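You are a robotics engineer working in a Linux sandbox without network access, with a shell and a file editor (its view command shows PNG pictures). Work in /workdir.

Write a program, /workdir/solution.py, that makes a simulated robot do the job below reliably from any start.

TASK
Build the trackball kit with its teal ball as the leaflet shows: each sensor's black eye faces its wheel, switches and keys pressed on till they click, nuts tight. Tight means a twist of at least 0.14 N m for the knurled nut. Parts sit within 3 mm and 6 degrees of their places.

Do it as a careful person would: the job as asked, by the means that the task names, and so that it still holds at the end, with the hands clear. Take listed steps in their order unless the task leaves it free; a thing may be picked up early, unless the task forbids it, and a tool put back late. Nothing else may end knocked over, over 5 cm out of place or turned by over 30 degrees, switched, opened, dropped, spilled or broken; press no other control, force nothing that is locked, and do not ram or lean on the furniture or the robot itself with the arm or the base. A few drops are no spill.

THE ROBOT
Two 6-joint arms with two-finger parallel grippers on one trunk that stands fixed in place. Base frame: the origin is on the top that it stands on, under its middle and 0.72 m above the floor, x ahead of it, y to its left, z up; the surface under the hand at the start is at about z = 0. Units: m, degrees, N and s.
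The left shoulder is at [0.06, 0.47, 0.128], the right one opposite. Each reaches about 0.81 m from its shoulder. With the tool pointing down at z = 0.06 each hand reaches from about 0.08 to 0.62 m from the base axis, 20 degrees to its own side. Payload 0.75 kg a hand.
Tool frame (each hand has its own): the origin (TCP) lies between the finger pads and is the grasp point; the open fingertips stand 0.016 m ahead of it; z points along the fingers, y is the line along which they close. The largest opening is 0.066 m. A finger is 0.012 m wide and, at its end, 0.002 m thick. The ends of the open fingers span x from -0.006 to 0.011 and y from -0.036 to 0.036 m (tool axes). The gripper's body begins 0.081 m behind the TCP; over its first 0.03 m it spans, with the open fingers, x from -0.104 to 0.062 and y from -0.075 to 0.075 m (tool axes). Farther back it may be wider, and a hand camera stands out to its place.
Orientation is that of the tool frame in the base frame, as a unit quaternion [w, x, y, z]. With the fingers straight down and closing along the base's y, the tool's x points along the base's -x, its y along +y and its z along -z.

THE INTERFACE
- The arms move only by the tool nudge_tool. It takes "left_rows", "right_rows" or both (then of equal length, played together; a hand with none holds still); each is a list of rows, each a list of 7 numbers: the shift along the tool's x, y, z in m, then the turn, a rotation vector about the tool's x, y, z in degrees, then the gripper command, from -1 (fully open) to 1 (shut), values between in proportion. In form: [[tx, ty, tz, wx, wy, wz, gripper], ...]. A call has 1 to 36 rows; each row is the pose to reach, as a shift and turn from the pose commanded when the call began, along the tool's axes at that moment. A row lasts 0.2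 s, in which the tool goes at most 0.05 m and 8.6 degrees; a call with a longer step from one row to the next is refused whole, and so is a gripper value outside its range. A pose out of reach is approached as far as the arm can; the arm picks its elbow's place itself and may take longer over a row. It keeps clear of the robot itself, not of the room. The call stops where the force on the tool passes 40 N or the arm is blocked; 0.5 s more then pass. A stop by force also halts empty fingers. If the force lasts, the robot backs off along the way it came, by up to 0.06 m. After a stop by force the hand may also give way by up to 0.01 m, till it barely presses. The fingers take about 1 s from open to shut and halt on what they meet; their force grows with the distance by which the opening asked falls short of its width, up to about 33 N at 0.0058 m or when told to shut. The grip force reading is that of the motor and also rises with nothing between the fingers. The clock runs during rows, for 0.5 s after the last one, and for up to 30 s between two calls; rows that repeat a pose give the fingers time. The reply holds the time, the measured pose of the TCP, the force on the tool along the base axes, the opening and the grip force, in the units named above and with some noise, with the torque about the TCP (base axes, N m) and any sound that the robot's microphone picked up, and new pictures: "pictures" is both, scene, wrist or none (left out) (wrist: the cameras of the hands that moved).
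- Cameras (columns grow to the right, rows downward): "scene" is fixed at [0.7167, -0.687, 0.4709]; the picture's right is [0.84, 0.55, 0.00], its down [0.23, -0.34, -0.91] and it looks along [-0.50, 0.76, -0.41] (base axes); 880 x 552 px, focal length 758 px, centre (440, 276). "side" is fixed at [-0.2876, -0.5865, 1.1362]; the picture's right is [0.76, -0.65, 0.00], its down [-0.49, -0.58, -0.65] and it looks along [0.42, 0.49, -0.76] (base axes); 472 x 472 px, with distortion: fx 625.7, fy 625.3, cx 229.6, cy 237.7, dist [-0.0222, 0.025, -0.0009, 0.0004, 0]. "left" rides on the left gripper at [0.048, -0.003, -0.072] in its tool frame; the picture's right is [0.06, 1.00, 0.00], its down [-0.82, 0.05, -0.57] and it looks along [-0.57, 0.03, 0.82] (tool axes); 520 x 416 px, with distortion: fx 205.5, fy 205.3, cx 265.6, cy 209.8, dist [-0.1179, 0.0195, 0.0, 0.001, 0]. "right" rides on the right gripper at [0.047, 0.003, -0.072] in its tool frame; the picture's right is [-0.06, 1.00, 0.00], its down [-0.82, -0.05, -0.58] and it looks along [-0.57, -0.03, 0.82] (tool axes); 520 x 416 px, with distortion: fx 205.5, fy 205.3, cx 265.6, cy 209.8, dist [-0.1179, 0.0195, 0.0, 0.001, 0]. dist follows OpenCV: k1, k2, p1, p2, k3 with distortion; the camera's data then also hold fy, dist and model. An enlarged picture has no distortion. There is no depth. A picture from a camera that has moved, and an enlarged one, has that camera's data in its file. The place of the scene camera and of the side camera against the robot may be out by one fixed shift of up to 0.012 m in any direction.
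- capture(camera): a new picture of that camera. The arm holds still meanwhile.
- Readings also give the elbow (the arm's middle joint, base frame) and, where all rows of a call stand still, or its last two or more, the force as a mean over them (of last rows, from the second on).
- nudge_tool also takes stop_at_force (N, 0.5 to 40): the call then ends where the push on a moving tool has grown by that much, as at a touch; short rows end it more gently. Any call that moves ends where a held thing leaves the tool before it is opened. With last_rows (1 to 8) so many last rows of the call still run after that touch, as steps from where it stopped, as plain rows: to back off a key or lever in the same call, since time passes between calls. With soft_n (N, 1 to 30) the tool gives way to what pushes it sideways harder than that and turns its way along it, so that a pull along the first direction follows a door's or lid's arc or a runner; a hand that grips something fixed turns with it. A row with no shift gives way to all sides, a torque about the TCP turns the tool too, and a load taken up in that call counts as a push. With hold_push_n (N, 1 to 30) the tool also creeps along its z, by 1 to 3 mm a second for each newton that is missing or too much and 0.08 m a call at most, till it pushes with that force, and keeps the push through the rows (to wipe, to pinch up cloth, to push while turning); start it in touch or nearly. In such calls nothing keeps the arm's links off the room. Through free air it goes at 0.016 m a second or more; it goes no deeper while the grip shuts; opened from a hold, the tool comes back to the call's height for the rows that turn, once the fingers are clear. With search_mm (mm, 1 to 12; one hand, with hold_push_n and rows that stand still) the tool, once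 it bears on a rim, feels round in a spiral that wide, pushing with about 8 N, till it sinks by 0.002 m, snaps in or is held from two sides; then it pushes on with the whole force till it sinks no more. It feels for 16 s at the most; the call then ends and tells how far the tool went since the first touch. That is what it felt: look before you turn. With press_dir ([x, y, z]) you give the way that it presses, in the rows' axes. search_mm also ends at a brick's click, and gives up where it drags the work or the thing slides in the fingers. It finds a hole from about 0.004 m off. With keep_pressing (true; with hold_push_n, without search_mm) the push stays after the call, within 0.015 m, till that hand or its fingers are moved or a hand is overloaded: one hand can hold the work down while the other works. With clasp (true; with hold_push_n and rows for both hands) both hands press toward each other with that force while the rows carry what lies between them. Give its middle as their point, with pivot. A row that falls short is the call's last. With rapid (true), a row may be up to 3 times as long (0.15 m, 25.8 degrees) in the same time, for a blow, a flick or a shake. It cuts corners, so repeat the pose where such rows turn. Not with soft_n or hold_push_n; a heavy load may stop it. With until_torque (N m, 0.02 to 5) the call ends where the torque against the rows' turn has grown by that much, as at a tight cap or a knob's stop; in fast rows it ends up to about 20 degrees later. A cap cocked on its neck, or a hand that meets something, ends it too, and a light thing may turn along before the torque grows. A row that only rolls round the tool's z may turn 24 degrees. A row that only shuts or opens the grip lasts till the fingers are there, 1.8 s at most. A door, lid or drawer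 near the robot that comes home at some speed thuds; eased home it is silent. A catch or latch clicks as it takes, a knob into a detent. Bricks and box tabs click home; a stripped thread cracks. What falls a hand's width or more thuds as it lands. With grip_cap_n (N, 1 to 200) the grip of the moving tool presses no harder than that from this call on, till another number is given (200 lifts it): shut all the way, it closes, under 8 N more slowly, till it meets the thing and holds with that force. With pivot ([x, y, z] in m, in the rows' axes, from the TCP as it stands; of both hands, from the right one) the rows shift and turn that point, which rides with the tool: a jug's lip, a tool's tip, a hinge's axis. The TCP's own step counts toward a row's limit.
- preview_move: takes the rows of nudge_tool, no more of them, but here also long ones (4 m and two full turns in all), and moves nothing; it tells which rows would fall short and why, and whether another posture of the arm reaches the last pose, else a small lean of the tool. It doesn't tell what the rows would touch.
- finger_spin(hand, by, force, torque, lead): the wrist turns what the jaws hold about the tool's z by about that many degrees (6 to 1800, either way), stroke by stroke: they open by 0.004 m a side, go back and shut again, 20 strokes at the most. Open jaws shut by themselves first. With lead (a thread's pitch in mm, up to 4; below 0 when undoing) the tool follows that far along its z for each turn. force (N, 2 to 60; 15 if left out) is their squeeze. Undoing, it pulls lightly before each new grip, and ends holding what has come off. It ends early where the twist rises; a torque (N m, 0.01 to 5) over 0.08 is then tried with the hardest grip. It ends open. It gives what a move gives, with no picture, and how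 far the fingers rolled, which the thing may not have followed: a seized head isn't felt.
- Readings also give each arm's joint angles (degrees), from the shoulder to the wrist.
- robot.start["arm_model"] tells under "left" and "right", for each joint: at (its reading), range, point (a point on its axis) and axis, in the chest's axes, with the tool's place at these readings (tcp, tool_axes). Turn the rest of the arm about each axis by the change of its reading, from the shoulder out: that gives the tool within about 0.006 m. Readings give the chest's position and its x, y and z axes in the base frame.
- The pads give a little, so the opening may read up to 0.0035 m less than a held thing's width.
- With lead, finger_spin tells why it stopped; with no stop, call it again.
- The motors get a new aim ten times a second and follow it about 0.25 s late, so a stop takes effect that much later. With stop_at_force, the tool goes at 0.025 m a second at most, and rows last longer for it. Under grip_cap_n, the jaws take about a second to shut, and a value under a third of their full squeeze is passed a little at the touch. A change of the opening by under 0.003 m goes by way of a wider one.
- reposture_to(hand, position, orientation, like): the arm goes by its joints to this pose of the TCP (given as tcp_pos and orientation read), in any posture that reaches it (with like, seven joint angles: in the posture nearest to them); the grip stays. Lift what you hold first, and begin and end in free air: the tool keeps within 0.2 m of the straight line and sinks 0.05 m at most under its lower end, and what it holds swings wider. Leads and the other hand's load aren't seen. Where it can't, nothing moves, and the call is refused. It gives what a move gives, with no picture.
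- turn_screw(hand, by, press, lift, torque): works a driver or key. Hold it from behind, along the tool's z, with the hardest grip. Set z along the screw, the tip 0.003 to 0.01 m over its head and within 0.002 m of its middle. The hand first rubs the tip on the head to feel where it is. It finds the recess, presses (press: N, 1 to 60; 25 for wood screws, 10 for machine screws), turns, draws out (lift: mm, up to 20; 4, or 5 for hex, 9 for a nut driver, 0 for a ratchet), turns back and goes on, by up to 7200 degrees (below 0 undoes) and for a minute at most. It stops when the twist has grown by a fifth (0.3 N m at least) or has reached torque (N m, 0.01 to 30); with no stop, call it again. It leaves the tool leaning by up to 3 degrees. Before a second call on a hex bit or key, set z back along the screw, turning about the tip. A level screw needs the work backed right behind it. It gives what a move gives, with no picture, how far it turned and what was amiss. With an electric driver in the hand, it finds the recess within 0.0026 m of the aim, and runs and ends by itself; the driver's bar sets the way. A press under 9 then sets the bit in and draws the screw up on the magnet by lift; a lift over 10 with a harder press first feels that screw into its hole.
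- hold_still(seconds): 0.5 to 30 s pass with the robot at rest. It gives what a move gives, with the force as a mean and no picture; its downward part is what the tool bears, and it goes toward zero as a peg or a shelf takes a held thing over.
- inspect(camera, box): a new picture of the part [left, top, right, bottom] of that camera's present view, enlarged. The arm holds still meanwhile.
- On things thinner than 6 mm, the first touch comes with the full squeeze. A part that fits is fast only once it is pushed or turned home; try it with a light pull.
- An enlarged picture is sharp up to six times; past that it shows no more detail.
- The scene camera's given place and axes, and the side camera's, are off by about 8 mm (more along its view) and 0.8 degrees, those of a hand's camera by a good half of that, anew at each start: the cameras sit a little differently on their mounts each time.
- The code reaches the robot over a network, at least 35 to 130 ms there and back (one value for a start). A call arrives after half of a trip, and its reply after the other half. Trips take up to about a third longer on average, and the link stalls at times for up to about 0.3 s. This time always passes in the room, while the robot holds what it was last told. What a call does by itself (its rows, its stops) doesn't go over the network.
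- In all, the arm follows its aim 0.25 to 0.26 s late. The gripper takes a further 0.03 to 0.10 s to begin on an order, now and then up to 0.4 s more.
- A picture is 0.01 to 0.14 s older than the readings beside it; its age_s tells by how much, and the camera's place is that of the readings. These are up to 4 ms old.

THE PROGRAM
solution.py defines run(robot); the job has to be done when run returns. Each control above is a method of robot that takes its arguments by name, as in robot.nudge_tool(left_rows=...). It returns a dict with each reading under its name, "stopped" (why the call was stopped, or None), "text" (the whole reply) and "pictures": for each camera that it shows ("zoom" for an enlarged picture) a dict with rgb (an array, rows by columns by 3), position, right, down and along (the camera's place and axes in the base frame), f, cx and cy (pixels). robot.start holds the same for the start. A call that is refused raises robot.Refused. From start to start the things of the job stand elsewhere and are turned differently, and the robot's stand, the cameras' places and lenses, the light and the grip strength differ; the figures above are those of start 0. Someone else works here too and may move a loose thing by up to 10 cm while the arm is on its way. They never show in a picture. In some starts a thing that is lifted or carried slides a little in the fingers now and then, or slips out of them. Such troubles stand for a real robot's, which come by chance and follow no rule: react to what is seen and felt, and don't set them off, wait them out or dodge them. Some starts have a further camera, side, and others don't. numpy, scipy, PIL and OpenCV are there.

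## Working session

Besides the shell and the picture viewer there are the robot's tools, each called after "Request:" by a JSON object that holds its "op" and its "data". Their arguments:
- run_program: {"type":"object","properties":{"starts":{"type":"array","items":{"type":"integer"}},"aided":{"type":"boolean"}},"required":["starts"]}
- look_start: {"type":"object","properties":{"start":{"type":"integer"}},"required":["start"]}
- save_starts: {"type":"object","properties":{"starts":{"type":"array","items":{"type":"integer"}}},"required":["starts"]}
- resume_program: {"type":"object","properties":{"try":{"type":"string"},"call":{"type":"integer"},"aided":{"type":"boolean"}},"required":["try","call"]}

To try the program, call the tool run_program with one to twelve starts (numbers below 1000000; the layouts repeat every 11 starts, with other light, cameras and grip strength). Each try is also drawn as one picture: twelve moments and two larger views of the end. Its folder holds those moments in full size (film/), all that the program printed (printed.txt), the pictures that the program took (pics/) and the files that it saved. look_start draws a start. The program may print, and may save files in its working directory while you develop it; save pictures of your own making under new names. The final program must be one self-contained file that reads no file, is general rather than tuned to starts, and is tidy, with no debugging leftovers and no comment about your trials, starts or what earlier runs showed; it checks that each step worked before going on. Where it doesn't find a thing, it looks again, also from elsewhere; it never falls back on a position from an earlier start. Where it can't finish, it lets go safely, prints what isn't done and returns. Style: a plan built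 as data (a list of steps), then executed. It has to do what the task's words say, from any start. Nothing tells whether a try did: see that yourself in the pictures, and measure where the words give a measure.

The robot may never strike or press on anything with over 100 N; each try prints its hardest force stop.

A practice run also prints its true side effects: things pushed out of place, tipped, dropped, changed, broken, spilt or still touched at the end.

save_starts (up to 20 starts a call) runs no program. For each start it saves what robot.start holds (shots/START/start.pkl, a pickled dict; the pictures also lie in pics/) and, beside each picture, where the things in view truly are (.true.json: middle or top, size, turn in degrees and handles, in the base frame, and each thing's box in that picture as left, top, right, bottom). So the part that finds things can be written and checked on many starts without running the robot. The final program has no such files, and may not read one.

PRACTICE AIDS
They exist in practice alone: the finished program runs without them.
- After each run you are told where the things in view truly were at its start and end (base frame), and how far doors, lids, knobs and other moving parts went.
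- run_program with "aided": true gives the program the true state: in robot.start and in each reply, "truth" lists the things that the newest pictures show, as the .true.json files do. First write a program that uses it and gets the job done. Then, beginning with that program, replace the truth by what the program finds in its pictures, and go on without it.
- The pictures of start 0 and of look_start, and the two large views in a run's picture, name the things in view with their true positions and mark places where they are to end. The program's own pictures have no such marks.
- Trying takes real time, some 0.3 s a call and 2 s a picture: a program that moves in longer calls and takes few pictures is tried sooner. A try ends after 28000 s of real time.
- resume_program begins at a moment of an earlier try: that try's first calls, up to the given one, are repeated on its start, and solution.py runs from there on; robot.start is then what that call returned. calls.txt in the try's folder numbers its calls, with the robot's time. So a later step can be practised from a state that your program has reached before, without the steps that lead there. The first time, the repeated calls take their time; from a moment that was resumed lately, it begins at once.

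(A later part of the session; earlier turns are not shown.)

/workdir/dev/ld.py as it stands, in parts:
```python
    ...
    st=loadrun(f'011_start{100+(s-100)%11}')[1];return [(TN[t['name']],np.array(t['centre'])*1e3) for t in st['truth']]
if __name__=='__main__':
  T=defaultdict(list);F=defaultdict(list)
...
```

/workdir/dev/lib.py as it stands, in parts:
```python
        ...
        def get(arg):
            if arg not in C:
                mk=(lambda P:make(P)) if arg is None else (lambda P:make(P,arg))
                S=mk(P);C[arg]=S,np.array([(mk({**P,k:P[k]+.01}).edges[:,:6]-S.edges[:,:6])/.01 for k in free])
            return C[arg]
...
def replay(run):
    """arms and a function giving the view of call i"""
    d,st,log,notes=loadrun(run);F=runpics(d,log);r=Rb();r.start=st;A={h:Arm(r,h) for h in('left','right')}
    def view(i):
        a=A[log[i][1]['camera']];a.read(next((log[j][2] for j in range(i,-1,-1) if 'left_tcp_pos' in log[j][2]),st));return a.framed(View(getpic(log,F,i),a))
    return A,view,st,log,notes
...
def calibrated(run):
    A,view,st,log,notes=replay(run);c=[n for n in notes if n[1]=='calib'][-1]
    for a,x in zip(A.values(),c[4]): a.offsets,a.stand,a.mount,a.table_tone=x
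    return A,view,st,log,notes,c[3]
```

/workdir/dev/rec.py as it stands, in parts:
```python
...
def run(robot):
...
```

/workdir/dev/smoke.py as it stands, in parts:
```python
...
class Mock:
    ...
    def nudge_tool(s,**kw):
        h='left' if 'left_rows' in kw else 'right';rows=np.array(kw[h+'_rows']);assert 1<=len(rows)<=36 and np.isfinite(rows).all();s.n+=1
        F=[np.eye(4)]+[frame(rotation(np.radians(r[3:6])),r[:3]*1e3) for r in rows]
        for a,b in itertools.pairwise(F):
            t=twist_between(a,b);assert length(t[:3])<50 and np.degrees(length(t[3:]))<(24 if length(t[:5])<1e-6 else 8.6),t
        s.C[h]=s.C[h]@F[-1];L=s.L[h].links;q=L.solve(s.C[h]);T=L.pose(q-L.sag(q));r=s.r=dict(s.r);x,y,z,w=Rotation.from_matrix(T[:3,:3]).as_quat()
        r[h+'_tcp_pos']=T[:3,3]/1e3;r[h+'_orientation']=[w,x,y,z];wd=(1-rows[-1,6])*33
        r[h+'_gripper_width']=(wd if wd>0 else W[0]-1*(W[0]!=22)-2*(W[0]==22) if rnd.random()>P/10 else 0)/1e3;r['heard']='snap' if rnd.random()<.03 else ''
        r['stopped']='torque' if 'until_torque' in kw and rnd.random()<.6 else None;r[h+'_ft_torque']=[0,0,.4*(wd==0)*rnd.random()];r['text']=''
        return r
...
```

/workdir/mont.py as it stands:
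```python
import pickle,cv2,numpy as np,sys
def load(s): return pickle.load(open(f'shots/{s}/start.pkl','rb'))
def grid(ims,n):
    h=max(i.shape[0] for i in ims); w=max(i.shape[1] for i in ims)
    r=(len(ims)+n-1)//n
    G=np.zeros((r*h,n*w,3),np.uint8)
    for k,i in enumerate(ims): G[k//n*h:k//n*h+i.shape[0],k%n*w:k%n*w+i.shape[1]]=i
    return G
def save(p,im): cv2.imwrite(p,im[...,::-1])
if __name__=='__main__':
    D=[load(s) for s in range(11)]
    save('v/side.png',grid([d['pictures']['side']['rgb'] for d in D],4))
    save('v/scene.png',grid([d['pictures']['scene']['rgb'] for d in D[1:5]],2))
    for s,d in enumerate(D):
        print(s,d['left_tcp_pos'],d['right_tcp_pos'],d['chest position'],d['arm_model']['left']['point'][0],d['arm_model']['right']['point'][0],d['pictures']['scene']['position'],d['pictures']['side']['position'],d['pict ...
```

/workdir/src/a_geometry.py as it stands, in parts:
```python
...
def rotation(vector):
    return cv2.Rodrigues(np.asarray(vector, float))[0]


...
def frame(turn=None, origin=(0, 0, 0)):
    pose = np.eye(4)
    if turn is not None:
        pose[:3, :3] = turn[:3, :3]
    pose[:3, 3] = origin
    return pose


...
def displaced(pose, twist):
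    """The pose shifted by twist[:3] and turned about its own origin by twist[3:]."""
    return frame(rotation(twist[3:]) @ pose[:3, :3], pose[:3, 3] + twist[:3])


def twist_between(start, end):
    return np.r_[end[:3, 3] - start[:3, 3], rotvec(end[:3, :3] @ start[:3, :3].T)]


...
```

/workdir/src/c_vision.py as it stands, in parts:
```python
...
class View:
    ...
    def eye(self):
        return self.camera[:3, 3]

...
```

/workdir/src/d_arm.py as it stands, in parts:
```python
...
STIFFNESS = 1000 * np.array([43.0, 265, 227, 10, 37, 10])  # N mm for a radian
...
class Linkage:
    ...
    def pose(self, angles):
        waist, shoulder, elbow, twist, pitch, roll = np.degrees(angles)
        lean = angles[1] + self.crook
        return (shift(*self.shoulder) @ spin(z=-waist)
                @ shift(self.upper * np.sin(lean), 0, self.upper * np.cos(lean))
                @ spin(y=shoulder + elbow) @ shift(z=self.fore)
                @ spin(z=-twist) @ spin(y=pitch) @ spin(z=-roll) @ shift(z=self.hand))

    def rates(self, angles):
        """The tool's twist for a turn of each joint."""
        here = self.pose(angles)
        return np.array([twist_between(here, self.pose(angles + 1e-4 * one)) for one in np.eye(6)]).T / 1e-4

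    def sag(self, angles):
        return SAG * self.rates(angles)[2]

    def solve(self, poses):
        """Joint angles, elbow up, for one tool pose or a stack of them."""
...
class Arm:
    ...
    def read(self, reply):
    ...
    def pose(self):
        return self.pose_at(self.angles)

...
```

```bash
cd /workdir/dev; python3 - <<'E'
from lib import *
A,view,st,log,notes,base=calibrated('024_start244')
a=A['left']
k=[i for i,l in enumerate(log) if l[2].get('stopped')][0]
print(log[k][2]['stopped'])
for i in range(k-6,k+36):
    if log[i][0]=='nudge_tool':
        a.read(log[i][2]);r=log[i][1].get('left_rows');print(i,len(r),np.array(r[-1])*[1e3,1e3,1e3,1,1,1,1],a.pose[:3,3],round(a.width,1),log[i][2]['left_force'],bool(log[i][2].get('stopped')))
A,view,st,log,notes,base=calibrated('024_start248')
k=[i for i,l in enumerate(log) if 'force on the tool' in (l[2].get('stopped') or '')][0]
a=A['left'];print([n[2] for n in notes if n[1]=='route' and n[0]<k][-1])
for i in range(k-16,k+8):
    if log[i][0]=='nudge_tool':
        a.read(log[i][2]);r=log[i][1].get('left_rows') or [[0]*7];print(i,len(r),np.array(r[-1])*[1e3,1e3,1e3,1,1,1,1],a.pose[:3,3],round(a.width,1),log[i][2]['left_force'],bool(log[i][2].get('stopped')))
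E
```

```text
stopped in row 11 (left hand): the torque grew by the amount asked; the commanded pose is now the measured one
777 3 [-0.    0.72 -1.64  0.01  0.35  0.22 -0.03] [336.32  47.91  78.08] 33.9 [1.8, -4.3, -0.8] False
778 12 [   0.      0.      0.      0.      0.   -259.45   -0.03] [336.72  47.92  78.97] 33.9 [2.7, -3.9, -0.4] False
780 3 [-0.92  1.03  0.48  0.05 -0.07  0.72 -0.03] [336.12  48.52  76.38] 33.9 [7.3, -9.5, -1.6] False
781 1 [0. 0. 0. 0. 0. 0. 1.] [336.11  49.71  76.39] 19.4 [-0.4, 1.0, 0.0] False
782 1 [-1.38  0.92  3.45 -0.59 -0.26 -0.35  1.  ] [336.11  49.71  76.39] 19.4 [6.0, -8.3, 3.4] False
783 24 [  0.     0.     0.     0.     0.   259.57   1.  ] [335.71  49.52  76.18] 19.4 [-1.4, 2.7, 0.0] True
784 4 [0. 0. 0. 0. 0. 3. 1.] [335.61  49.61  76.19] 19.6 [-3.0, 4.0, 0.0] False
785 4 [0. 0. 0. 0. 0. 3. 1.] [335.41  49.81  76.3 ] 19.7 [-3.1, 3.9, -0.1] False
786 4 [0. 0. 0. 0. 0. 3. 1.] [335.21  50.01  76.31] 19.7 [-3.5, 3.5, -0.5] False
787 4 [0. 0. 0. 0. 0. 3. 1.] [334.91  50.31  76.31] 20.2 [2.9, -3.6, 1.9] False
788 4 [0. 0. 0. 0. 0. 3. 1.] [334.71  50.51  76.42] 20.6 [0.6, -2.2, 1.8] False
789 4 [0. 0. 0. 0. 0. 3. 1.] [334.41  50.82  76.32] 20.5 [1.5, -2.5, 3.6] False
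790 4 [0. 0. 0. 0. 0. 3. 1.] [334.2   51.21  76.22] 20.6 [-0.4, 0.5, 1.5] False
791 1 [ -1.86  -0.24 -14.53   0.15  -1.27  -1.41   1.  ] [334.11  51.11  76.32] 20.6 [5.4, -7.9, -6.6] False
792 1 [ 0.    0.    0.    0.    0.    0.   -0.03] [335.1   50.23  80.86] 33.8 [3.8, -5.6, -3.1] False
793 3 [-1.85  0.09  1.21 -0.31 -0.46 -0.28 -0.03] [336.11  48.44  82.23] 33.8 [-0.8, 2.7, -3.8] False
794 6 [   0.      0.      0.      0.      0.   -126.85   -0.03] [337.51  47.74  84.91] 33.8 [-0.1, 0.3, -2.2] False
796 3 [-0.81  1.45  1.58 -0.03 -0.09 -0.47 -0.03] [335.61  48.34  80.82] 33.8 [0.5, -2.4, -2.6] False
797 1 [0. 0. 0. 0. 0. 0. 1.] [334.71  48.75  81.03] 21.0 [3.0, -5.2, 0.4] False
798 1 [ 0.42  0.65 -0.26 -0.23 -0.07 -0.29  1.  ] [334.71  48.75  81.03] 21.0 [5.5, -8.4, 0.6] False
799 24 [  0.     0.     0.     0.     0.   260.45   1.  ] [330.63  46.36  80.75] 18.5 [2.1, -2.7, 0.9] True
800 4 [0. 0. 0. 0. 0. 3. 1.] [330.23  46.37  80.75] 18.0 [-3.1, 4.2, -0.2] False
801 1 [  0.45  -3.94 -14.68   1.92   0.04  -1.03   1.  ] [330.13  46.37  80.85] 18.0 [1.9, -2.6, -5.5] False
802 1 [ 0.    0.    0.    0.    0.    0.   -0.03] [331.13  45.38  85.41] 34.0 [3.3, -3.2, -3.6] False
803 3 [-6.05  1.94  6.24 -0.59 -0.67 -0.55 -0.03] [336.2   49.96  82.48] 34.0 [1.5, -0.1, -3.1] False
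804 2 [  0.     0.     0.     0.     0.   -38.2   -0.03] [336.2   50.26  83.18] 34.0 [1.6, -1.2, -2.4] False
806 3 [ 0.17  0.2   1.94 -0.25 -0.13 -0.25 -0.03] [336.7   48.46  85.76] 34.0 [2.9, -4.0, 0.6] False
807 1 [0. 0. 0. 0. 0. 0. 1.] [335.1   48.16  85.89] 21.0 [0.3, -0.5, 0.1] False
808 1 [ 0.98  0.64 -3.76 -0.05  0.17 -0.24  1.  ] [335.    48.16  85.89] 21.0 [-3.2, 4.8, -4.9] False
809 24 [  0.     0.     0.     0.     0.   260.22   1.  ] [333.01  47.37  86.1 ] 19.3 [2.5, -2.2, -0.5] True
810 4 [0. 0. 0. 0. 0. 3. 1.] [332.81  47.27  86.1 ] 19.5 [0.4, -1.5, 0.6] False
811 4 [0. 0. 0. 0. 0. 3. 1.] [332.31  46.97  86.2 ] 19.4 [0.5, -1.4, 0.6] False
812 4 [0. 0. 0. 0. 0. 3. 1.] [323.96  43.22  86.05] 0.3 [1.1, -3.2, 0.3] True
813 1 [  0.46  -3.99 -14.67   1.91   0.17   0.01   1.  ] [324.56  42.44  89.59] 0.3 [3.5, -4.4, -2.8] False
814 1 [ 0.    0.    0.    0.    0.    0.   -0.03] [324.56  42.44  90.89] 34.2 [0.2, -0.4, -5.0] False
815 3 [-13.28   0.03  11.62  -0.55  -1.05  -0.8   -0.03] [337.98  49.75  86.86] 34.2 [-3.1, 4.6, -1.9] False
816 2 [  0.     0.     0.     0.     0.   -35.09  -0.03] [338.48  49.55  86.94] 34.2 [0.1, 1.5, -2.3] False
818 3 [-0.19 -0.03  2.73 -0.22 -0.18  0.74 -0.03] [336.11  49.26  84.38] 34.2 [-3.4, 4.2, -0.8] False
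ring
1010 1 [-1.26  0.1   2.46 -0.11 -1.23  0.46  0.35] [356.93 474.78  23.17] 21.3 [8.2, -0.7, -2.2] False
1011 1 [-2.49  0.11 -0.9  -0.09 -1.5   0.26  0.35] [359.36 474.95  23.01] 21.3 [6.9, -0.7, -1.9] False
1012 1 [-0.09  0.38 -1.46 -0.   -0.9  -0.27  0.35] [359.32 476.03  23.7 ] 21.3 [8.0, 0.9, -2.2] False
1013 1 [ 0.98 -1.81 -0.74  0.54 -0.69 -0.3   0.35] [358.36 474.83  23.89] 21.3 [7.7, -1.1, -1.9] False
1014 1 [ 1.14  1.46  0.83 -0.5  -0.55  0.91  0.35] [357.78 475.36  23.06] 21.3 [8.3, -0.5, -1.2] False
1015 1 [ 0.96  0.29  1.67  0.04 -0.47 -0.3   0.35] [356.72 476.64  21.09] 21.3 [8.3, 0.2, -2.3] False
1016 1 [ 1.23 -2.06  2.92  0.53 -0.43 -0.41  0.35] [356.33 474.82  19.56] 21.3 [5.0, -0.7, -0.5] False
1017 1 [-0.36  1.16  1.57 -0.27 -0.63  0.57  0.35] [356.24 475.11  19.31] 21.2 [1.7, -3.2, 9.6] False
1018 1 [ 0.52  0.26  0.94 -0.04 -0.74 -0.12  0.35] [356.04 475.15  19.36] 21.2 [0.3, -3.0, 13.0] False
1019 1 [-0.19  0.07  0.6  -0.07 -0.73  0.05  0.35] [355.78 475.25  19.37] 20.7 [-0.5, -3.1, 13.2] False
1020 1 [ 0.08 -0.53  0.67 -0.11 -0.74  0.11  0.35] [355.7  474.99  19.44] 21.1 [-4.5, -3.6, 17.3] False
1021 1 [-0.19  0.19  0.58 -0.07 -0.7   0.07  0.35] [355.41 475.    19.34] 20.7 [-5.3, -3.9, 18.4] False
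1022 1 [ 0.12 -0.7   0.74 -0.17 -0.65  0.08  0.35] [355.21 474.93  19.3 ] 20.8 [-9.9, -2.0, 27.0] False
1023 1 [-2.32  0.15 -0.08 -0.09 -0.87  0.04  0.35] [355.12 475.07  19.13] 20.8 [-12.2, -2.6, 27.4] False
1025 1 [-1.95 -0.44  0.14 -0.19 -0.62  0.39  0.35] [355.03 474.98  19.1 ] 21.3 [-16.1, -3.9, 32.3] False
1026 1 [-2.18  0.22  0.02 -0.08 -0.74 -0.02  0.35] [355.03 474.74  19.67] 21.7 [-2.9, -1.0, 2.7] True
1027 1 [0.  0.  0.  0.  0.  0.  0.1] [354.45 473.18  19.64] 29.4 [-3.2, -0.6, 0.3] False
1028 9 [-12.63   1.2  -33.94  -0.54  -1.04   0.22   0.1 ] [357.47 472.73  54.68] 29.4 [-2.3, -0.2, -0.1] False
1029 25 [  16.04    8.57 -158.05  -10.84   11.15  -86.17    0.1 ] [299.89 469.84 201.39] 29.4 [-1.7, -0.7, -0.3] False
1030 1 [0. 0. 0. 0. 0. 0. 0.] [300.1  470.13 201.59] 29.4 [-1.3, -0.5, -0.4] False
1033 1 [0.   0.   0.   0.   0.   0.   0.35] [300.22 470.23 201.6 ] 21.4 [-1.8, -1.2, -1.4] False
```

```bash
cd /workdir/dev; cat > bias.py <<'E'
from lib import *
def series(run,h):
    A,view,st,log,notes=replay(run);a=A[h];L=a.links
    cmd=L.pose(a.angles+L.sag(a.angles));out=[]
    for i,l in enumerate(log):
        if l[0]!='nudge_tool': continue
        a.read(l[2]);r=l[1].get(h+'_rows')
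        if r: cmd=cmd@frame(rotation(np.radians(r[-1][3:6])),np.array(r[-1][:3])*1e3)
        if l[2].get('stopped') and r: cmd=L.pose(a.angles)
        W=np.r_[l[2][h+'_force'],np.array(l[2][h+'_ft_torque'])*1e3];tau=-L.rates(a.angles).T@W
        out.append((i,bool(r),l[2]['time'],bool(l[2].get('stopped')),L.pose(a.angles)[:3,3],np.degrees(L.solve(cmd)-a.angles-L.sag(a.angles)),np.degrees(tau/STIFFNESS),np.degrees(L.sag(a.angles))))
    return out
if __name__=='__main__':
    S=series(sys.argv[1],sys.argv[2]);k=[j for j,s in enumerate(S) if s[3] and s[1]]
    S2=[s for s in S[k[0]-4:] if s[1] or s[3]]
    for s in S2[:int(sys.argv[3])]: print(s[0],round(s[2]),'STOP' if s[3] else '    ','' if s[1] else 'other',s[4].round(0),'strain',s[6][:5],'bias',(s[6]-s[5])[:5],'sag',s[7][1:5])
E
python3 bias.py 024_start248 left 75
```

```text
825 1038       [246.   6.  76.] strain [0.08 0.08 0.16 0.43 0.61] bias [0.09 0.44 0.06 0.52 0.51] sag [-1.05 -0.5  -0.01 -0.  ]
827 1039       [246.   8.  73.] strain [-0.57  0.13  0.59 -0.98  2.37] bias [-0.62  0.68  0.48 -0.87  2.18] sag [-1.05 -0.5  -0.01 -0.  ]
828 1040       [245.   8.  73.] strain [-0.28  0.15  0.59 -0.35  2.18] bias [-0.24  0.66  0.64 -0.25  1.86] sag [-1.05 -0.5  -0.01 -0.  ]
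829 1041       [245.   8.  73.] strain [0.51 0.1  0.3  1.84 0.98] bias [0.46 0.28 0.17 1.77 0.91] sag [-1.05 -0.5  -0.01 -0.  ]
830 1047 STOP  [246.  10.  72.] strain [ 0.55  0.   -0.13  1.89 -0.47] bias [ 0.55 -1.04 -0.62  1.88 -0.47] sag [-1.04 -0.49 -0.01 -0.  ]
831 1048       [246.  10.  73.] strain [ 0.69 -0.17 -0.76 -0.45 -2.97] bias [ 0.63 -1.2  -1.28 -0.31 -2.92] sag [-1.04 -0.49 -0.01 -0.  ]
832 1050       [246.  10.  72.] strain [-0.1   0.03 -0.13 -1.09 -0.58] bias [-0.17 -1.05 -0.58 -0.95 -0.63] sag [-1.04 -0.49 -0.01 -0.  ]
833 1051       [246.  10.  72.] strain [ 0.02  0.18  0.28 -1.83  0.54] bias [-0.02 -0.85 -0.22 -1.78  0.57] sag [-1.04 -0.49 -0.01 -0.  ]
834 1052       [246.  10.  73.] strain [ 0.04 -0.83 -0.49  1.06  0.46] bias [-0.04 -0.65 -0.37  1.3   0.42] sag [-1.04 -0.49 -0.01 -0.  ]
835 1053       [247.  10.  77.] strain [ 0.13 -0.53 -0.41 -0.17 -0.12] bias [ 0.07 -0.85 -0.38 -0.01 -0.13] sag [-1.04 -0.5  -0.01 -0.  ]
836 1054       [247.   7.  80.] strain [-0.46 -0.2   0.02 -1.09  0.67] bias [-0.55 -0.61 -0.34 -1.06  0.74] sag [-1.05 -0.5  -0.01 -0.  ]
837 1056       [246.   7. 108.] strain [ 0.18 -0.33 -0.76  0.24 -2.58] bias [ 0.2  -1.14 -1.28  0.45 -2.11] sag [-1.05 -0.51 -0.01 -0.01]
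838 1057       [247.   6. 126.] strain [-0.8  -0.15 -0.08 -0.7   0.02] bias [-0.88 -0.98 -0.16 -0.55 -0.34] sag [-1.05 -0.52 -0.01 -0.01]
841 1059       [246.   7. 126.] strain [ 0.11 -0.21 -0.51 -0.27 -1.76] bias [ 0.02 -1.02 -0.66 -0.09 -1.83] sag [-1.05 -0.52 -0.01 -0.01]
842 1065       [213. 345.  66.] strain [-0.04  0.04  0.39  0.42  1.59] bias [ 0.64 -1.2   0.45  1.58  1.53] sag [-0.41 -0.44 -0.01 -0.  ]
844 1067       [214. 347.  40.] strain [0.08 0.03 0.37 1.01 1.56] bias [ 0.42 -1.08  0.61  2.11  1.26] sag [-0.41 -0.4  -0.01 -0.  ]
846 1068       [214. 347.  34.] strain [0.47 0.14 0.29 1.81 0.21] bias [ 1.04 -1.62  0.31  3.08  0.07] sag [-0.41 -0.39 -0.01 -0.  ]
847 1068       [216. 348.  30.] strain [0.52 0.19 0.38 1.21 0.34] bias [ 0.88 -1.28  0.27  2.35  0.18] sag [-0.41 -0.38 -0.01 -0.  ]
848 1069       [215. 348.  27.] strain [0.4  0.17 0.33 1.59 0.31] bias [ 0.9  -1.38  0.35  2.58 -0.13] sag [-0.41 -0.38 -0.01 -0.  ]
849 1070       [215. 347.  24.] strain [0.5  0.18 0.36 2.61 0.36] bias [ 0.57 -1.11  0.26  4.27 -0.1 ] sag [-0.41 -0.37 -0.01 -0.  ]
850 1071       [215. 347.  24.] strain [0.13 0.05 0.52 1.31 1.66] bias [ 0.81 -0.67  0.63  2.57  0.95] sag [-0.41 -0.37 -0.01 -0.  ]
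851 1072       [215. 347.  24.] strain [0.25 0.1  0.6  2.14 1.65] bias [ 0.53 -0.75  0.72  3.83  0.84] sag [-0.41 -0.37 -0.01 -0.  ]
852 1073       [215. 348.  24.] strain [0.18 0.1  0.5  1.09 1.29] bias [ 0.52 -0.7   0.59  2.54  0.42] sag [-0.41 -0.37 -0.01 -0.  ]
854 1074       [215. 347.  22.] strain [0.36 0.16 0.35 1.82 0.38] bias [ 0.93 -1.23  0.29  3.13 -0.07] sag [-0.41 -0.37 -0.01 -0.  ]
855 1074       [215. 347.  22.] strain [0.33 0.05 0.37 1.87 0.91] bias [ 0.8  -0.7   0.48  3.06  0.18] sag [-0.41 -0.37 -0.01 -0.  ]
856 1075       [214. 346.  22.] strain [0.29 0.05 0.4  1.68 1.19] bias [ 0.88 -0.62  0.42  2.59  0.61] sag [-0.41 -0.37 -0.01 -0.  ]
857 1076       [213. 345.  22.] strain [0.02 0.11 0.4  0.53 0.9 ] bias [ 0.49 -0.6   0.42  1.81  0.31] sag [-0.41 -0.37 -0.01 -0.  ]
858 1078       [209. 347.  39.] strain [ 0.25 -0.14 -0.49 -0.25 -1.48] bias [ 0.73 -1.59  0.37  1.15 -2.03] sag [-0.4  -0.4  -0.01 -0.  ]
859 1084       [353.   7. 117.] strain [-0.06 -0.    0.08 -0.39  0.48] bias [-0.02 -1.55  0.75  0.07  0.05] sag [-1.15 -0.51 -0.01 -0.  ]
862 1086       [357.   7. 104.] strain [-0.25  0.04  0.25 -0.71  1.48] bias [-0.58 -0.73 -0.22 -0.22  1.45] sag [-1.16 -0.52 -0.01 -0.  ]
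863 1087       [360.   8. 101.] strain [-0.29  0.46  0.68  0.03  2.34] bias [-0.78 -0.89  0.25  0.53  2.02] sag [-1.16 -0.52 -0.01 -0.  ]
864 1088       [358.   8.  98.] strain [-0.18  0.45  0.66  0.28  2.24] bias [-0.59 -0.88  0.15  0.6   2.17] sag [-1.15 -0.52 -0.01 -0.  ]
865 1088       [358.   8.  98.] strain [ 0.31 -0.24 -0.43 -0.48 -1.64] bias [-0.14 -1.18 -0.79  0.14 -1.42] sag [-1.15 -0.52 -0.01 -0.  ]
868 1090       [359.   8.  98.] strain [-0.08  0.12 -0.1   0.11 -1.25] bias [-0.53 -1.41 -0.82  0.78 -0.94] sag [-1.16 -0.52 -0.01 -0.  ]
869 1090       [358.   8.  94.] strain [ 0.4  -0.16 -0.36  0.75 -1.53] bias [-0.07 -1.78 -0.78  1.27 -1.6 ] sag [-1.15 -0.52 -0.01 -0.  ]
870 1091       [358.   8.  89.] strain [0.19 0.41 0.51 0.9  1.43] bias [-0.27 -1.36  0.36  1.25  1.15] sag [-1.15 -0.52 -0.01 -0.  ]
871 1092       [358.   8.  85.] strain [0.73 0.41 0.33 1.61 0.31] bias [ 0.32 -1.32 -0.35  1.89  0.49] sag [-1.15 -0.51 -0.01 -0.  ]
872 1093       [359.   9.  82.] strain [ 0.02  1.15  1.04 -0.18  1.79] bias [-0.49 -0.62  0.22  0.33  2.15] sag [-1.15 -0.51 -0.01 -0.  ]
873 1094       [359.   9.  82.] strain [ 0.81  0.65 -0.13  1.11 -3.25] bias [ 0.34 -1.45 -1.11  1.19 -2.64] sag [-1.15 -0.51 -0.01 -0.  ]
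874 1094       [359.   9.  82.] strain [0.21 1.23 0.83 1.4  0.12] bias [-0.23 -1.22 -0.08  1.28  0.5 ] sag [-1.15 -0.51 -0.01 -0.  ]
876 1096       [359.   9.  82.] strain [ 0.35 -0.03 -0.2   0.54 -1.03] bias [-0.15 -0.85 -0.3   1.16 -1.14] sag [-1.15 -0.51 -0.01 -0.  ]
877 1097       [359.   8.  82.] strain [ 0.21 -0.17 -0.31 -0.24 -1.34] bias [-0.25 -1.03 -0.34  0.3  -1.56] sag [-1.15 -0.52 -0.01 -0.  ]
878 1098       [359.   7.  98.] strain [ 0.01  0.24  0.57 -0.2   2.68] bias [-0.38 -0.57  0.14  0.56  2.58] sag [-1.16 -0.51 -0.01 -0.  ]
879 1100       [359.   7. 116.] strain [0.61 0.06 0.09 1.03 0.27] bias [ 0.15 -0.96 -0.53  1.6   0.54] sag [-1.16 -0.51 -0.01 -0.  ]
882 1102       [358.   8. 114.] strain [ 0.22 -0.58 -1.04 -0.26 -4.46] bias [-0.16 -1.5  -1.59  0.21 -3.87] sag [-1.15 -0.51 -0.01  0.  ]
883 1103       [360.   7.  96.] strain [0.7  0.2  0.83 1.44 4.51] bias [ 0.31 -0.26  0.4   1.94  4.31] sag [-1.16 -0.51 -0.01 -0.  ]
884 1104       [359.   9.  96.] strain [ 0.16 -0.57 -0.77 -0.95 -2.56] bias [-0.21 -0.98 -1.32 -0.59 -2.13] sag [-1.15 -0.51 -0.01  0.  ]
885 1106       [359.   8.  96.] strain [ 0.4  -0.15  0.06  0.19  0.99] bias [ 0.03 -0.54 -0.59  0.71  1.46] sag [-1.16 -0.51 -0.01  0.  ]
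886 1107       [359.   8.  96.] strain [ 0.86 -0.06  0.14  1.1   1.13] bias [ 0.49 -0.57 -0.33  1.62  1.44] sag [-1.16 -0.51 -0.01 -0.  ]
887 1109       [359.   8.  97.] strain [ 0.55 -0.01  0.2   0.82  1.3 ] bias [ 0.21 -0.44 -0.5   1.29  1.84] sag [-1.16 -0.51 -0.01  0.  ]
888 1110       [359.   8.  97.] strain [-0.08  0.04  0.18 -0.03  0.9 ] bias [-0.44 -0.56 -0.26  0.5   1.1 ] sag [-1.16 -0.51 -0.01 -0.  ]
890 1111       [360.   7.  92.] strain [0.48 0.37 0.43 0.88 1.16] bias [ 0.11 -1.2  -0.6   1.42  1.36] sag [-1.16 -0.51 -0.01 -0.  ]
891 1112       [360.   7.  86.] strain [0.32 0.37 0.39 0.77 0.88] bias [-0.13 -1.19 -0.4   1.41  0.84] sag [-1.16 -0.51 -0.01 -0.  ]
892 1113       [360.   7.  84.] strain [0.35 0.48 0.53 0.96 1.27] bias [-0.07 -1.01 -0.39  1.45  1.33] sag [-1.16 -0.51 -0.01 -0.  ]
893 1114       [360.   8.  80.] strain [0.57 0.25 0.42 0.96 1.48] bias [ 0.18 -1.12 -0.22  1.41  1.46] sag [-1.16 -0.51 -0.01 -0.  ]
894 1116       [359.   8.  79.] strain [-0.14  0.37  0.68  0.59  2.62] bias [-0.51 -0.99  0.2   1.05  2.53] sag [-1.16 -0.51 -0.01 -0.  ]
896 1117       [359.   8.  81.] strain [-0.41 -0.15 -0.24 -0.81 -0.83] bias [-0.71 -0.96 -0.89 -0.44 -0.45] sag [-1.15 -0.51 -0.01 -0.  ]
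897 1118       [360.   8.  80.] strain [0.19 0.27 0.81 0.75 3.81] bias [-0.13 -0.63  0.34  1.09  3.75] sag [-1.16 -0.51 -0.01 -0.  ]
898 1119       [360.   8.  80.] strain [-0.3   0.16  0.36 -0.5   1.54] bias [-0.67 -0.89 -0.3  -0.17  1.59] sag [-1.16 -0.51 -0.01 -0.  ]
899 1130       [360.   8.  80.] strain [ 0.68 -0.04 -0.27  0.39 -1.46] bias [ 0.25 -1.3  -0.48  0.75 -1.71] sag [-1.16 -0.51 -0.01 -0.  ]
900 1131       [359.   8.  80.] strain [0.6  0.49 1.09 1.27 4.56] bias [ 0.26 -0.38  0.83  1.7   4.31] sag [-1.16 -0.51 -0.01 -0.  ]
901 1132       [359.   8.  80.] strain [ 0.13 -0.11 -0.07  0.58  0.16] bias [-0.22 -1.   -0.32  1.2   0.04] sag [-1.15 -0.51 -0.01 -0.  ]
902 1133       [359.   8.  81.] strain [-0.03  0.08  0.13 -0.16  0.39] bias [-0.37 -1.24  0.25  0.38 -0.08] sag [-1.16 -0.51 -0.01 -0.  ]
903 1136       [359.   8.  82.] strain [0.19 0.21 0.34 1.26 1.29] bias [-0.14 -0.98  0.04  1.78  1.19] sag [-1.16 -0.51 -0.01 -0.  ]
905 1137       [358.   9.  79.] strain [-0.18 -0.03  0.18 -0.16  1.34] bias [-0.48 -1.14  0.02  0.37  1.21] sag [-1.15 -0.51 -0.01 -0.  ]
906 1138       [360.   9.  79.] strain [0.4  0.37 0.99 1.1  4.5 ] bias [ 0.07 -0.8   0.95  1.28  4.23] sag [-1.15 -0.51 -0.01 -0.  ]
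907 1139       [360.   9.  79.] strain [0.46 0.28 0.56 0.72 2.19] bias [ 0.08 -1.01  0.18  1.04  2.04] sag [-1.15 -0.51 -0.01 -0.  ]
908 1147       [358.   9.  78.] strain [-0.46  0.45  0.5  -0.8   1.4 ] bias [-0.73 -0.81  0.25 -0.26  1.36] sag [-1.15 -0.51 -0.01 -0.  ]
909 1148       [358.   9.  78.] strain [0.65 0.02 0.3  1.17 1.87] bias [ 0.25 -0.94  0.03  1.63  1.75] sag [-1.15 -0.51 -0.01 -0.  ]
910 1149       [357.   9.  78.] strain [-0.27  0.07  0.41  0.16  2.14] bias [-0.7  -0.87  0.06  0.87  2.13] sag [-1.15 -0.51 -0.01 -0.  ]
911 1150       [358.   8.  78.] strain [-0.46 -0.18 -0.33 -0.7  -1.28] bias [-0.63 -1.19 -0.56 -0.24 -1.35] sag [-1.15 -0.51 -0.01 -0.  ]
912 1153       [358.   8.  79.] strain [0.41 0.03 0.09 1.31 0.34] bias [ 0.23 -0.99 -0.17  1.74  0.35] sag [-1.15 -0.51 -0.01 -0.  ]
914 1154       [359.   9.  77.] strain [-0.1  -0.16 -0.12 -0.24 -0.01] bias [-0.42 -0.97 -0.55  0.17 -0.14] sag [-1.15 -0.51 -0.01 -0.  ]
915 1156       [358.   9.  77.] strain [-0.01 -0.05 -0.52 -0.38 -2.72] bias [-0.27 -0.85 -0.92  0.16 -2.9 ] sag [-1.15 -0.51 -0.01 -0.  ]
916 1156       [358.   9.  77.] strain [-0.21  0.75  1.14  0.08  3.98] bias [-0.51 -0.47  0.75  0.42  3.81] sag [-1.15 -0.51 -0.01 -0.  ]
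```

```bash
cd /workdir/dev; cat > bias2.py <<'E'
from lib import *
def series(run,h,mode):
    A,view,st,log,notes=replay(run);a=A[h];L=a.links
    cmd=L.pose(a.angles+L.sag(a.angles));pre=[];post=[];off=np.zeros(6);ns=0
    for i,l in enumerate(log):
        if l[0]!='nudge_tool': continue
        a.read(l[2]);r=l[1].get(h+'_rows')
        if r: cmd=cmd@frame(rotation(np.radians(r[-1][3:6])),np.array(r[-1][:3])*1e3)
        if l[2].get('stopped'):
            ns+=1
            if r or mode[-1]=='B':
                off=np.zeros(6);cmd=L.pose(a.angles)
                if mode[0]=='s': cmd=L.pose(a.angles+L.sag(a.angles))
                if mode[0]=='c': off=twist_between(cmd,L.pose(a.angles+L.sag(a.angles)))
        elif r and len(r)>8 and abs(r[-1][0])>1e-6: (post if ns else pre).append(np.degrees(L.solve(displaced(cmd,off))-a.angles-L.sag(a.angles)))
    return np.array(pre),np.array(post)
for s in (242,244,245,248,250,252):
  for h in('left','right'):
    o=f'{s} {h:5}'
    for m in('0','s','c','sB','cB'):
        pre,post=series(f'024_start{s}',h,m)
        if m=='0': o+=f' pre {np.sqrt((pre**2).mean(0))[:5]}'
        o+=f' {m} {np.sqrt((post**2).mean(0))[:5]}'
    print(o)
E
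python3 bias2.py
```

```text
242 left  pre [0.2  0.3  0.32 0.11 0.21] 0 [0.7  1.63 1.49 0.7  0.61] s [0.55 1.14 1.1  0.23 0.56] c [0.52 1.21 2.14 0.26 1.27] sB [0.55 1.14 1.1  0.23 0.56] cB [0.52 1.21 2.14 0.26 1.27]
242 right pre [0.19 0.35 0.42 0.12 0.25] 0 [0.07 0.43 0.6  0.27 0.21] s [0.07 0.43 0.6  0.27 0.21] c [0.07 0.43 0.6  0.27 0.21] sB [0.08 0.36 0.56 0.12 0.19] cB [0.18 0.5  0.87 0.14 0.55]
244 left  pre [0.14 0.31 0.36 0.12 0.22] 0 [0.54 1.38 0.78 0.73 0.49] s [0.35 0.68 0.69 0.12 0.32] c [0.39 0.95 1.86 0.12 1.25] sB [0.27 0.45 0.4  0.15 0.26] cB [0.33 0.68 1.29 0.15 0.97]
244 right pre [0.13 0.28 0.28 0.12 0.15] 0 [0.36 0.75 0.7  0.46 0.27] s [0.23 0.5  0.72 0.26 0.36] c [0.26 0.44 1.02 0.26 0.63] sB [0.19 0.44 0.6  0.13 0.32] cB [0.23 0.36 0.92 0.12 0.63]
245 left  pre [0.18 0.28 0.25 0.14 0.17] 0 [0.66 1.55 0.76 0.85 0.47] s [0.49 0.95 0.76 0.12 0.48] c [0.52 1.04 1.9  0.12 1.06] sB [0.38 0.64 0.42 0.13 0.32] cB [0.41 0.74 1.35 0.13 0.79]
245 right pre [0.2  0.33 0.31 0.13 0.16] 0 [0.54 0.8  0.63 0.54 0.3 ] s [0.33 0.54 0.65 0.16 0.28] c [0.43 0.45 0.95 0.17 0.88] sB [0.34 0.53 0.63 0.16 0.26] cB [0.46 0.47 0.96 0.17 0.88]
248 left  pre [0.24 0.34 0.41 0.14 0.27] 0 [0.39 1.1  0.8  0.75 0.35] s [0.38 0.72 0.89 0.27 0.37] c [0.38 0.57 1.46 0.26 1.16] sB [0.38 0.72 0.89 0.27 0.37] cB [0.38 0.57 1.46 0.26 1.16]
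248 right pre [0.22 0.43 0.46 0.16 0.26] 0 [0.18 0.34 0.27 0.23 0.16] s [0.18 0.34 0.27 0.23 0.16] c [0.18 0.34 0.27 0.23 0.16] sB [0.2  0.26 0.32 0.23 0.17] cB [0.23 0.39 0.5  0.22 0.37]
250 left  pre [0.15 0.38 0.35 0.12 0.21] 0 [0.63 1.19 0.86 0.85 0.33] s [0.28 0.82 0.67 0.21 0.19] c [0.42 0.92 1.72 0.22 1.27] sB [0.26 0.66 0.51 0.11 0.17] cB [0.4  0.78 1.29 0.11 0.98]
250 right pre [0.17 0.29 0.3  0.11 0.22] 0 [0.63 0.71 0.61 0.59 0.37] s [0.38 0.56 0.68 0.18 0.28] c [0.53 0.42 0.94 0.19 0.95] sB [0.37 0.54 0.68 0.18 0.29] cB [0.52 0.4  0.97 0.19 0.98]
252 left  pre [0.24 0.43 0.55 0.13 0.33] 0 [0.57 1.7  1.09 0.76 0.29] s [0.42 1.18 1.04 0.29 0.45] c [0.36 1.24 2.18 0.27 0.97] sB [0.27 0.88 0.62 0.19 0.22] cB [0.24 1.01 1.51 0.18 0.76]
252 right pre [0.17 0.32 0.32 0.13 0.2 ] 0 [0.37 0.86 0.66 0.43 0.37] s [0.18 0.45 0.56 0.22 0.24] c [0.24 0.4  1.   0.23 0.9 ] sB [0.17 0.42 0.5  0.22 0.22] cB [0.28 0.45 0.98 0.22 0.9 ]
```

```bash
cd /workdir/dev; cat > bias3.py <<'E'
from lib import *
from scipy.optimize import least_squares
def series(run,h):
    A,view,st,log,notes=replay(run);a=A[h];L=a.links
    segs=[[a.angles,[],0,True,0]];rel=np.eye(4);prev=np.zeros(6)
    for i,l in enumerate(log):
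        if l[0]!='nudge_tool': continue
        a.read(l[2]);r=l[1].get(h+'_rows')
        if r: rel=rel@frame(rotation(np.radians(r[-1][3:6])),np.array(r[-1][:3])*1e3)
        if l[2].get('stopped'): segs.append([a.angles,[],i,bool(r),l[2][h+'_force']]);rel=np.eye(4)
        elif r and len(r)>3 and abs(r[-1][0])>1e-6: segs[-1][1].append((rel,a.angles+L.sag(a.angles)))
    for q,obs,i,own,F in segs:
        if len(obs)<10: continue
        R=np.array([o[0] for o in obs]);Q=np.array([o[1] for o in obs])
        f=lambda x:np.degrees(L.solve(L.pose(q+np.radians(x))@R)-Q)
        s=least_squares(lambda x:f(x).ravel(),np.zeros(6),loss='soft_l1',f_scale=.4)
        print(run[-3:],f'{h:5} {i:4} {"own" if own else "oth"} n{len(obs):3} lead',s.x[:5],'sag',np.degrees(L.sag(q))[1:3],'res',np.sqrt((f(s.x)**2).mean(0))[:5],'dxyz',twist_between(L.pose(q),L.pose(q+np.radians(s.x)))[:3].round(0),twist_between(L.pose(q),L.pose(q+L.sag(q)))[:3].round(0))
for s in (242,244,245,248,250,252):
  for h in('left','right'): series(f'024_start{s}',h)
E
python3 bias3.py
```

```text
242 left     0 own n113 lead [ 0.05 -0.48 -0.4  -0.    0.  ] sag [-0.58 -0.46] res [0.16 0.28 0.3  0.11 0.21] dxyz [-1.  1.  4.] [-1.  1.  5.]
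242 left   859 own n 10 lead [-0.01 -0.79 -0.49 -0.05  0.05] sag [-0.98 -0.48] res [0.11 0.26 0.3  0.05 0.23] dxyz [ 2. -2.  9.] [ 2. -3. 10.]
242 left  1043 own n 11 lead [-0.14 -1.04 -0.67 -0.13  0.43] sag [-1.17 -0.5 ] res [0.17 0.3  0.2  0.11 0.15] dxyz [ 2. -1. 14.] [ 1. -2. 14.]
242 right    0 own n 69 lead [ 0.04 -0.69 -0.34  0.02 -0.15] sag [-0.7 -0.5] res [0.15 0.3  0.32 0.12 0.22] dxyz [ 1. -0.  6.] [1. 0. 7.]
242 right 1043 oth n 16 lead [-0.15 -0.43 -0.44  0.15  0.09] sag [-0.5  -0.49] res [0.1  0.3  0.46 0.12 0.16] dxyz [1. 0. 4.] [1. 0. 5.]
244 left     0 own n 89 lead [-0.05 -0.77 -0.14  0.04 -0.2 ] sag [-0.77 -0.49] res [0.12 0.27 0.25 0.13 0.17] dxyz [-1.  1.  6.] [-1.  1.  7.]
244 left  1197 own n 10 lead [ 0.13 -0.95 -0.5  -0.06 -0.19] sag [-1.09 -0.5 ] res [0.15 0.25 0.17 0.1  0.15] dxyz [ 1. -3. 11.] [ 2. -2. 13.]
244 left  1499 oth n 10 lead [ 0.05 -0.21 -0.58 -0.12  0.04] sag [-0.51 -0.51] res [0.18 0.29 0.22 0.08 0.2 ] dxyz [2. 0. 4.] [1. 0. 5.]
244 right    0 own n 73 lead [-0.01 -0.96 -0.41  0.08 -0.03] sag [-0.98 -0.5 ] res [0.1  0.25 0.24 0.1  0.16] dxyz [-0. -0. 10.] [-0. -0. 10.]
244 right 1499 own n 22 lead [-0.12 -0.96 -0.3  -0.06  0.1 ] sag [-1.07 -0.51] res [0.14 0.44 0.39 0.13 0.21] dxyz [-0.  2. 10.] [ 2.  3. 12.]
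245 left     0 own n 96 lead [ 0.05 -0.66 -0.53 -0.09 -0.  ] sag [-0.81 -0.5 ] res [0.14 0.26 0.23 0.12 0.18] dxyz [-0.  0.  7.] [-1.  1.  8.]
245 right    0 own n 81 lead [-0.01 -1.06 -0.28  0.07 -0.11] sag [-1.02 -0.49] res [0.16 0.29 0.25 0.11 0.17] dxyz [-0. -1. 10.] [-0. -0. 11.]
245 right  976 own n 21 lead [ 0.01 -0.86 -0.5   0.09  0.17] sag [-1.03 -0.49] res [0.2  0.34 0.33 0.13 0.23] dxyz [ 2.  2. 10.] [ 2.  3. 11.]
248 left     0 own n 99 lead [-0.   -0.48 -0.36 -0.02 -0.06] sag [-0.59 -0.47] res [0.2  0.31 0.35 0.11 0.25] dxyz [-1.  1.  4.] [-1.  1.  5.]
248 left   830 own n 10 lead [-0.14 -0.9  -0.56  0.31  0.1 ] sag [-1.04 -0.49] res [0.18 0.3  0.42 0.14 0.28] dxyz [ 1. -3. 11.] [ 1. -3. 12.]
248 left  1026 own n 10 lead [-0.03 -0.34 -0.37 -0.06  0.16] sag [-0.63 -0.44] res [0.09 0.26 0.22 0.14 0.22] dxyz [3. 0. 3.] [ 4. -0.  5.]
248 right    0 own n 81 lead [ 0.01 -0.75 -0.37  0.03 -0.07] sag [-0.7 -0.5] res [0.19 0.34 0.36 0.14 0.24] dxyz [ 1. -0.  6.] [1. 0. 7.]
248 right 1026 oth n 18 lead [-0.05 -0.29 -0.53  0.1   0.01] sag [-0.53 -0.52] res [0.17 0.31 0.41 0.15 0.3 ] dxyz [2. 0. 4.] [1. 0. 5.]
250 left     0 own n 94 lead [-0.01 -0.75 -0.39  0.06 -0.04] sag [-0.85 -0.5 ] res [0.12 0.32 0.28 0.12 0.22] dxyz [-0.  0.  7.] [-0.  0.  9.]
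250 left   845 own n 11 lead [-0.   -0.93 -0.36 -0.11 -0.09] sag [-1.09 -0.51] res [0.13 0.35 0.35 0.12 0.15] dxyz [ 2. -2. 10.] [ 2. -3. 13.]
250 right    0 own n 74 lead [ 0.01 -0.81 -0.61  0.01  0.02] sag [-0.96 -0.5 ] res [0.14 0.26 0.25 0.12 0.19] dxyz [ 0.  0. 10.] [-0. -0. 10.]
250 right 1023 own n 22 lead [ 0.05 -0.87 -0.31 -0.08 -0.13] sag [-1.04 -0.49] res [0.11 0.32 0.31 0.13 0.19] dxyz [2. 2. 9.] [ 2.  3. 12.]
252 left     0 own n114 lead [ 0.01 -0.69 -0.82 -0.07  0.08] sag [-0.95 -0.5 ] res [0.18 0.36 0.41 0.12 0.25] dxyz [ 1. -1. 10.] [-0.  0. 10.]
252 right    0 own n 59 lead [-0.   -0.8  -0.38 -0.   -0.07] sag [-0.89 -0.5 ] res [0.14 0.28 0.27 0.12 0.23] dxyz [0. 0. 8.] [0. 0. 9.]
252 right  840 oth n 14 lead [-0.18 -0.21 -0.59  0.2   0.08] sag [-0.51 -0.5 ] res [0.08 0.15 0.21 0.11 0.18] dxyz [2. 0. 4.] [1. 0. 5.]
252 right 1063 own n 21 lead [-0.17 -0.85 -0.56 -0.18 -0.  ] sag [-1.06 -0.5 ] res [0.15 0.37 0.43 0.12 0.23] dxyz [ 0.  4. 10.] [ 2.  2. 12.]
```

```bash
cd /workdir/dev; cat > bias4.py <<'E'
from lib import *
def series(run,h):
    A,view,st,log,notes=replay(run);a=A[h];L=a.links
    cmd=L.pose(a.angles+L.sag(a.angles));n=0;R=[[],[]]
    for i,l in enumerate(log):
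        if l[0]!='nudge_tool': continue
        a.read(l[2]);r=l[1].get(h+'_rows')
        if r: cmd=cmd@frame(rotation(np.radians(r[-1][3:6])),np.array(r[-1][:3])*1e3)
        if l[2].get('stopped'): cmd=L.pose(a.angles+L.sag(a.angles));n=1
        elif r and len(r)>8 and abs(r[-1][0])>1e-6: R[n].append(np.r_[i,np.degrees(L.solve(cmd)-a.angles-L.sag(a.angles))])
    R=[np.array(x) for x in R]
    print(run[-3:],h,[np.sqrt((x[:,1:6]**2).mean(0)) for x in R],'worst',R[1][np.abs(R[1][:,2]).argmax()])
for s in (242,245,252):
  for h in('left','right'): series(f'024_start{s}',h)
E
python3 bias4.py
```

```text
242 left [array([0.2 , 0.3 , 0.32, 0.11, 0.21]), array([0.55, 1.14, 1.1 , 0.23, 0.56])] worst [1105.     -0.22    2.19   -0.96    0.26   -0.93   -1.31]
242 right [array([0.19, 0.35, 0.42, 0.12, 0.25]), array([0.08, 0.36, 0.56, 0.12, 0.19])] worst [1106.     -0.13    0.56   -1.08   -0.15    0.18    0.44]
245 left [array([0.18, 0.28, 0.25, 0.14, 0.17]), array([0.38, 0.64, 0.42, 0.13, 0.32])] worst [840.    -0.12   1.39  -0.88  -0.05  -0.37  -0.83]
245 right [array([0.2 , 0.33, 0.31, 0.13, 0.16]), array([0.34, 0.53, 0.63, 0.16, 0.26])] worst [991.     0.09  -1.08   1.09  -0.17  -0.36  -1.32]
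252 left [array([0.24, 0.43, 0.55, 0.13, 0.33]), array([0.27, 0.88, 0.62, 0.19, 0.22])] worst [855.    -0.47   1.65  -0.98   0.32  -0.4   -1.49]
252 right [array([0.17, 0.32, 0.32, 0.13, 0.2 ]), array([0.17, 0.42, 0.5 , 0.22, 0.22])] worst [1179.      0.4     0.77   -1.17    0.41    0.2    -1.35]
```

```bash
cd /workdir/dev; sed -i "s/s.x\[:5\],'sag'.*/s.x-np.degrees(L.sag(q)),'res5',np.sqrt((f(s.x)**2).mean(0))[5].round(2))/; s/for s in (242.*/for s in range(242,253):/; s/if len(obs)<10: continue/if len(obs)<9 or i==0: continue/" bias3.py; python3 bias3.py
```

```text
242 left   859 own n 10 lead [-0.01  0.19 -0.01 -0.04  0.05  0.5 ] res5 0.17
242 left  1043 own n 11 lead [-0.14  0.13 -0.17 -0.11  0.43  1.05] res5 0.21
242 right 1043 oth n 16 lead [-0.15  0.07  0.05  0.14  0.08 -0.2 ] res5 0.15
244 left  1197 own n 10 lead [ 0.13  0.14 -0.   -0.05 -0.18  0.65] res5 0.2
244 left  1499 oth n 10 lead [ 0.05  0.3  -0.07 -0.12  0.04 -0.02] res5 0.16
244 right 1197 oth n  9 lead [-0.11  0.11  0.12  0.2  -0.02 -0.17] res5 0.2
244 right 1499 own n 22 lead [-0.12  0.11  0.21 -0.06  0.1   0.29] res5 0.33
245 left   976 oth n  9 lead [ 0.02  0.02  0.09 -0.06  0.1   0.23] res5 0.19
245 right  826 oth n  9 lead [-0.16  0.18  0.07  0.26 -0.01 -0.31] res5 0.21
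245 right  976 own n 21 lead [ 0.01  0.16 -0.01  0.1   0.16  0.58] res5 0.25
246 left   977 own n 11 lead [ 0.11  0.2  -0.02 -0.04 -0.06  0.92] res5 0.21
246 left  1140 own n 19 lead [-0.01  0.12 -0.1   0.05  0.1   0.68] res5 0.32
247 left  1013 own n 10 lead [-0.02  0.16 -0.02 -0.02  0.09  0.27] res5 0.18
247 left  1218 oth n 19 lead [-0.03  0.07  0.04  0.1   0.01  0.04] res5 0.24
247 right 1013 oth n  9 lead [ 0.13  0.02  0.18 -0.01 -0.07 -0.05] res5 0.19
247 right 1218 own n 40 lead [-0.14  0.04  0.22  0.07 -0.02  0.22] res5 0.24
248 left   830 own n 10 lead [-0.14  0.14 -0.07  0.32  0.1   0.49] res5 0.2
248 left  1026 own n 10 lead [-0.03  0.28  0.07 -0.06  0.21  0.09] res5 0.21
248 right 1026 oth n 18 lead [-0.05  0.24 -0.    0.1   0.02 -0.04] res5 0.23
249 left   837 own n 12 lead [ 0.01  0.09  0.11 -0.02 -0.16  0.73] res5 0.29
249 left  1059 oth n 16 lead [ 0.03  0.11  0.02 -0.06 -0.04  0.01] res5 0.19
249 right  837 oth n  9 lead [ 0.04  0.31 -0.1   0.11  0.03  0.09] res5 0.17
249 right 1059 own n 20 lead [-0.06  0.1   0.08  0.1  -0.02  0.03] res5 0.21
250 left   845 own n 11 lead [-0.    0.16  0.15 -0.1  -0.09  0.64] res5 0.31
250 right  845 oth n  9 lead [-0.02  0.19 -0.    0.06  0.09 -0.1 ] res5 0.18
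250 right 1023 own n 22 lead [ 0.05  0.17  0.17 -0.08 -0.13  0.98] res5 0.21
251 left   864 own n 17 lead [-0.11  0.22  0.05 -0.24  0.23  1.02] res5 0.15
251 left  1035 own n 20 lead [ 0.01  0.17  0.05 -0.07  0.11  0.48] res5 0.19
251 right 1035 oth n 24 lead [-0.17  0.19 -0.02  0.06  0.1  -0.23] res5 0.22
252 left  1063 oth n  9 lead [-0.03  0.23 -0.07 -0.04  0.07  0.1 ] res5 0.31
252 right  840 oth n 14 lead [-0.18  0.29 -0.09  0.19  0.07 -0.15] res5 0.12
252 right 1063 own n 21 lead [-0.17  0.21 -0.06 -0.19 -0.    0.58] res5 0.22
```

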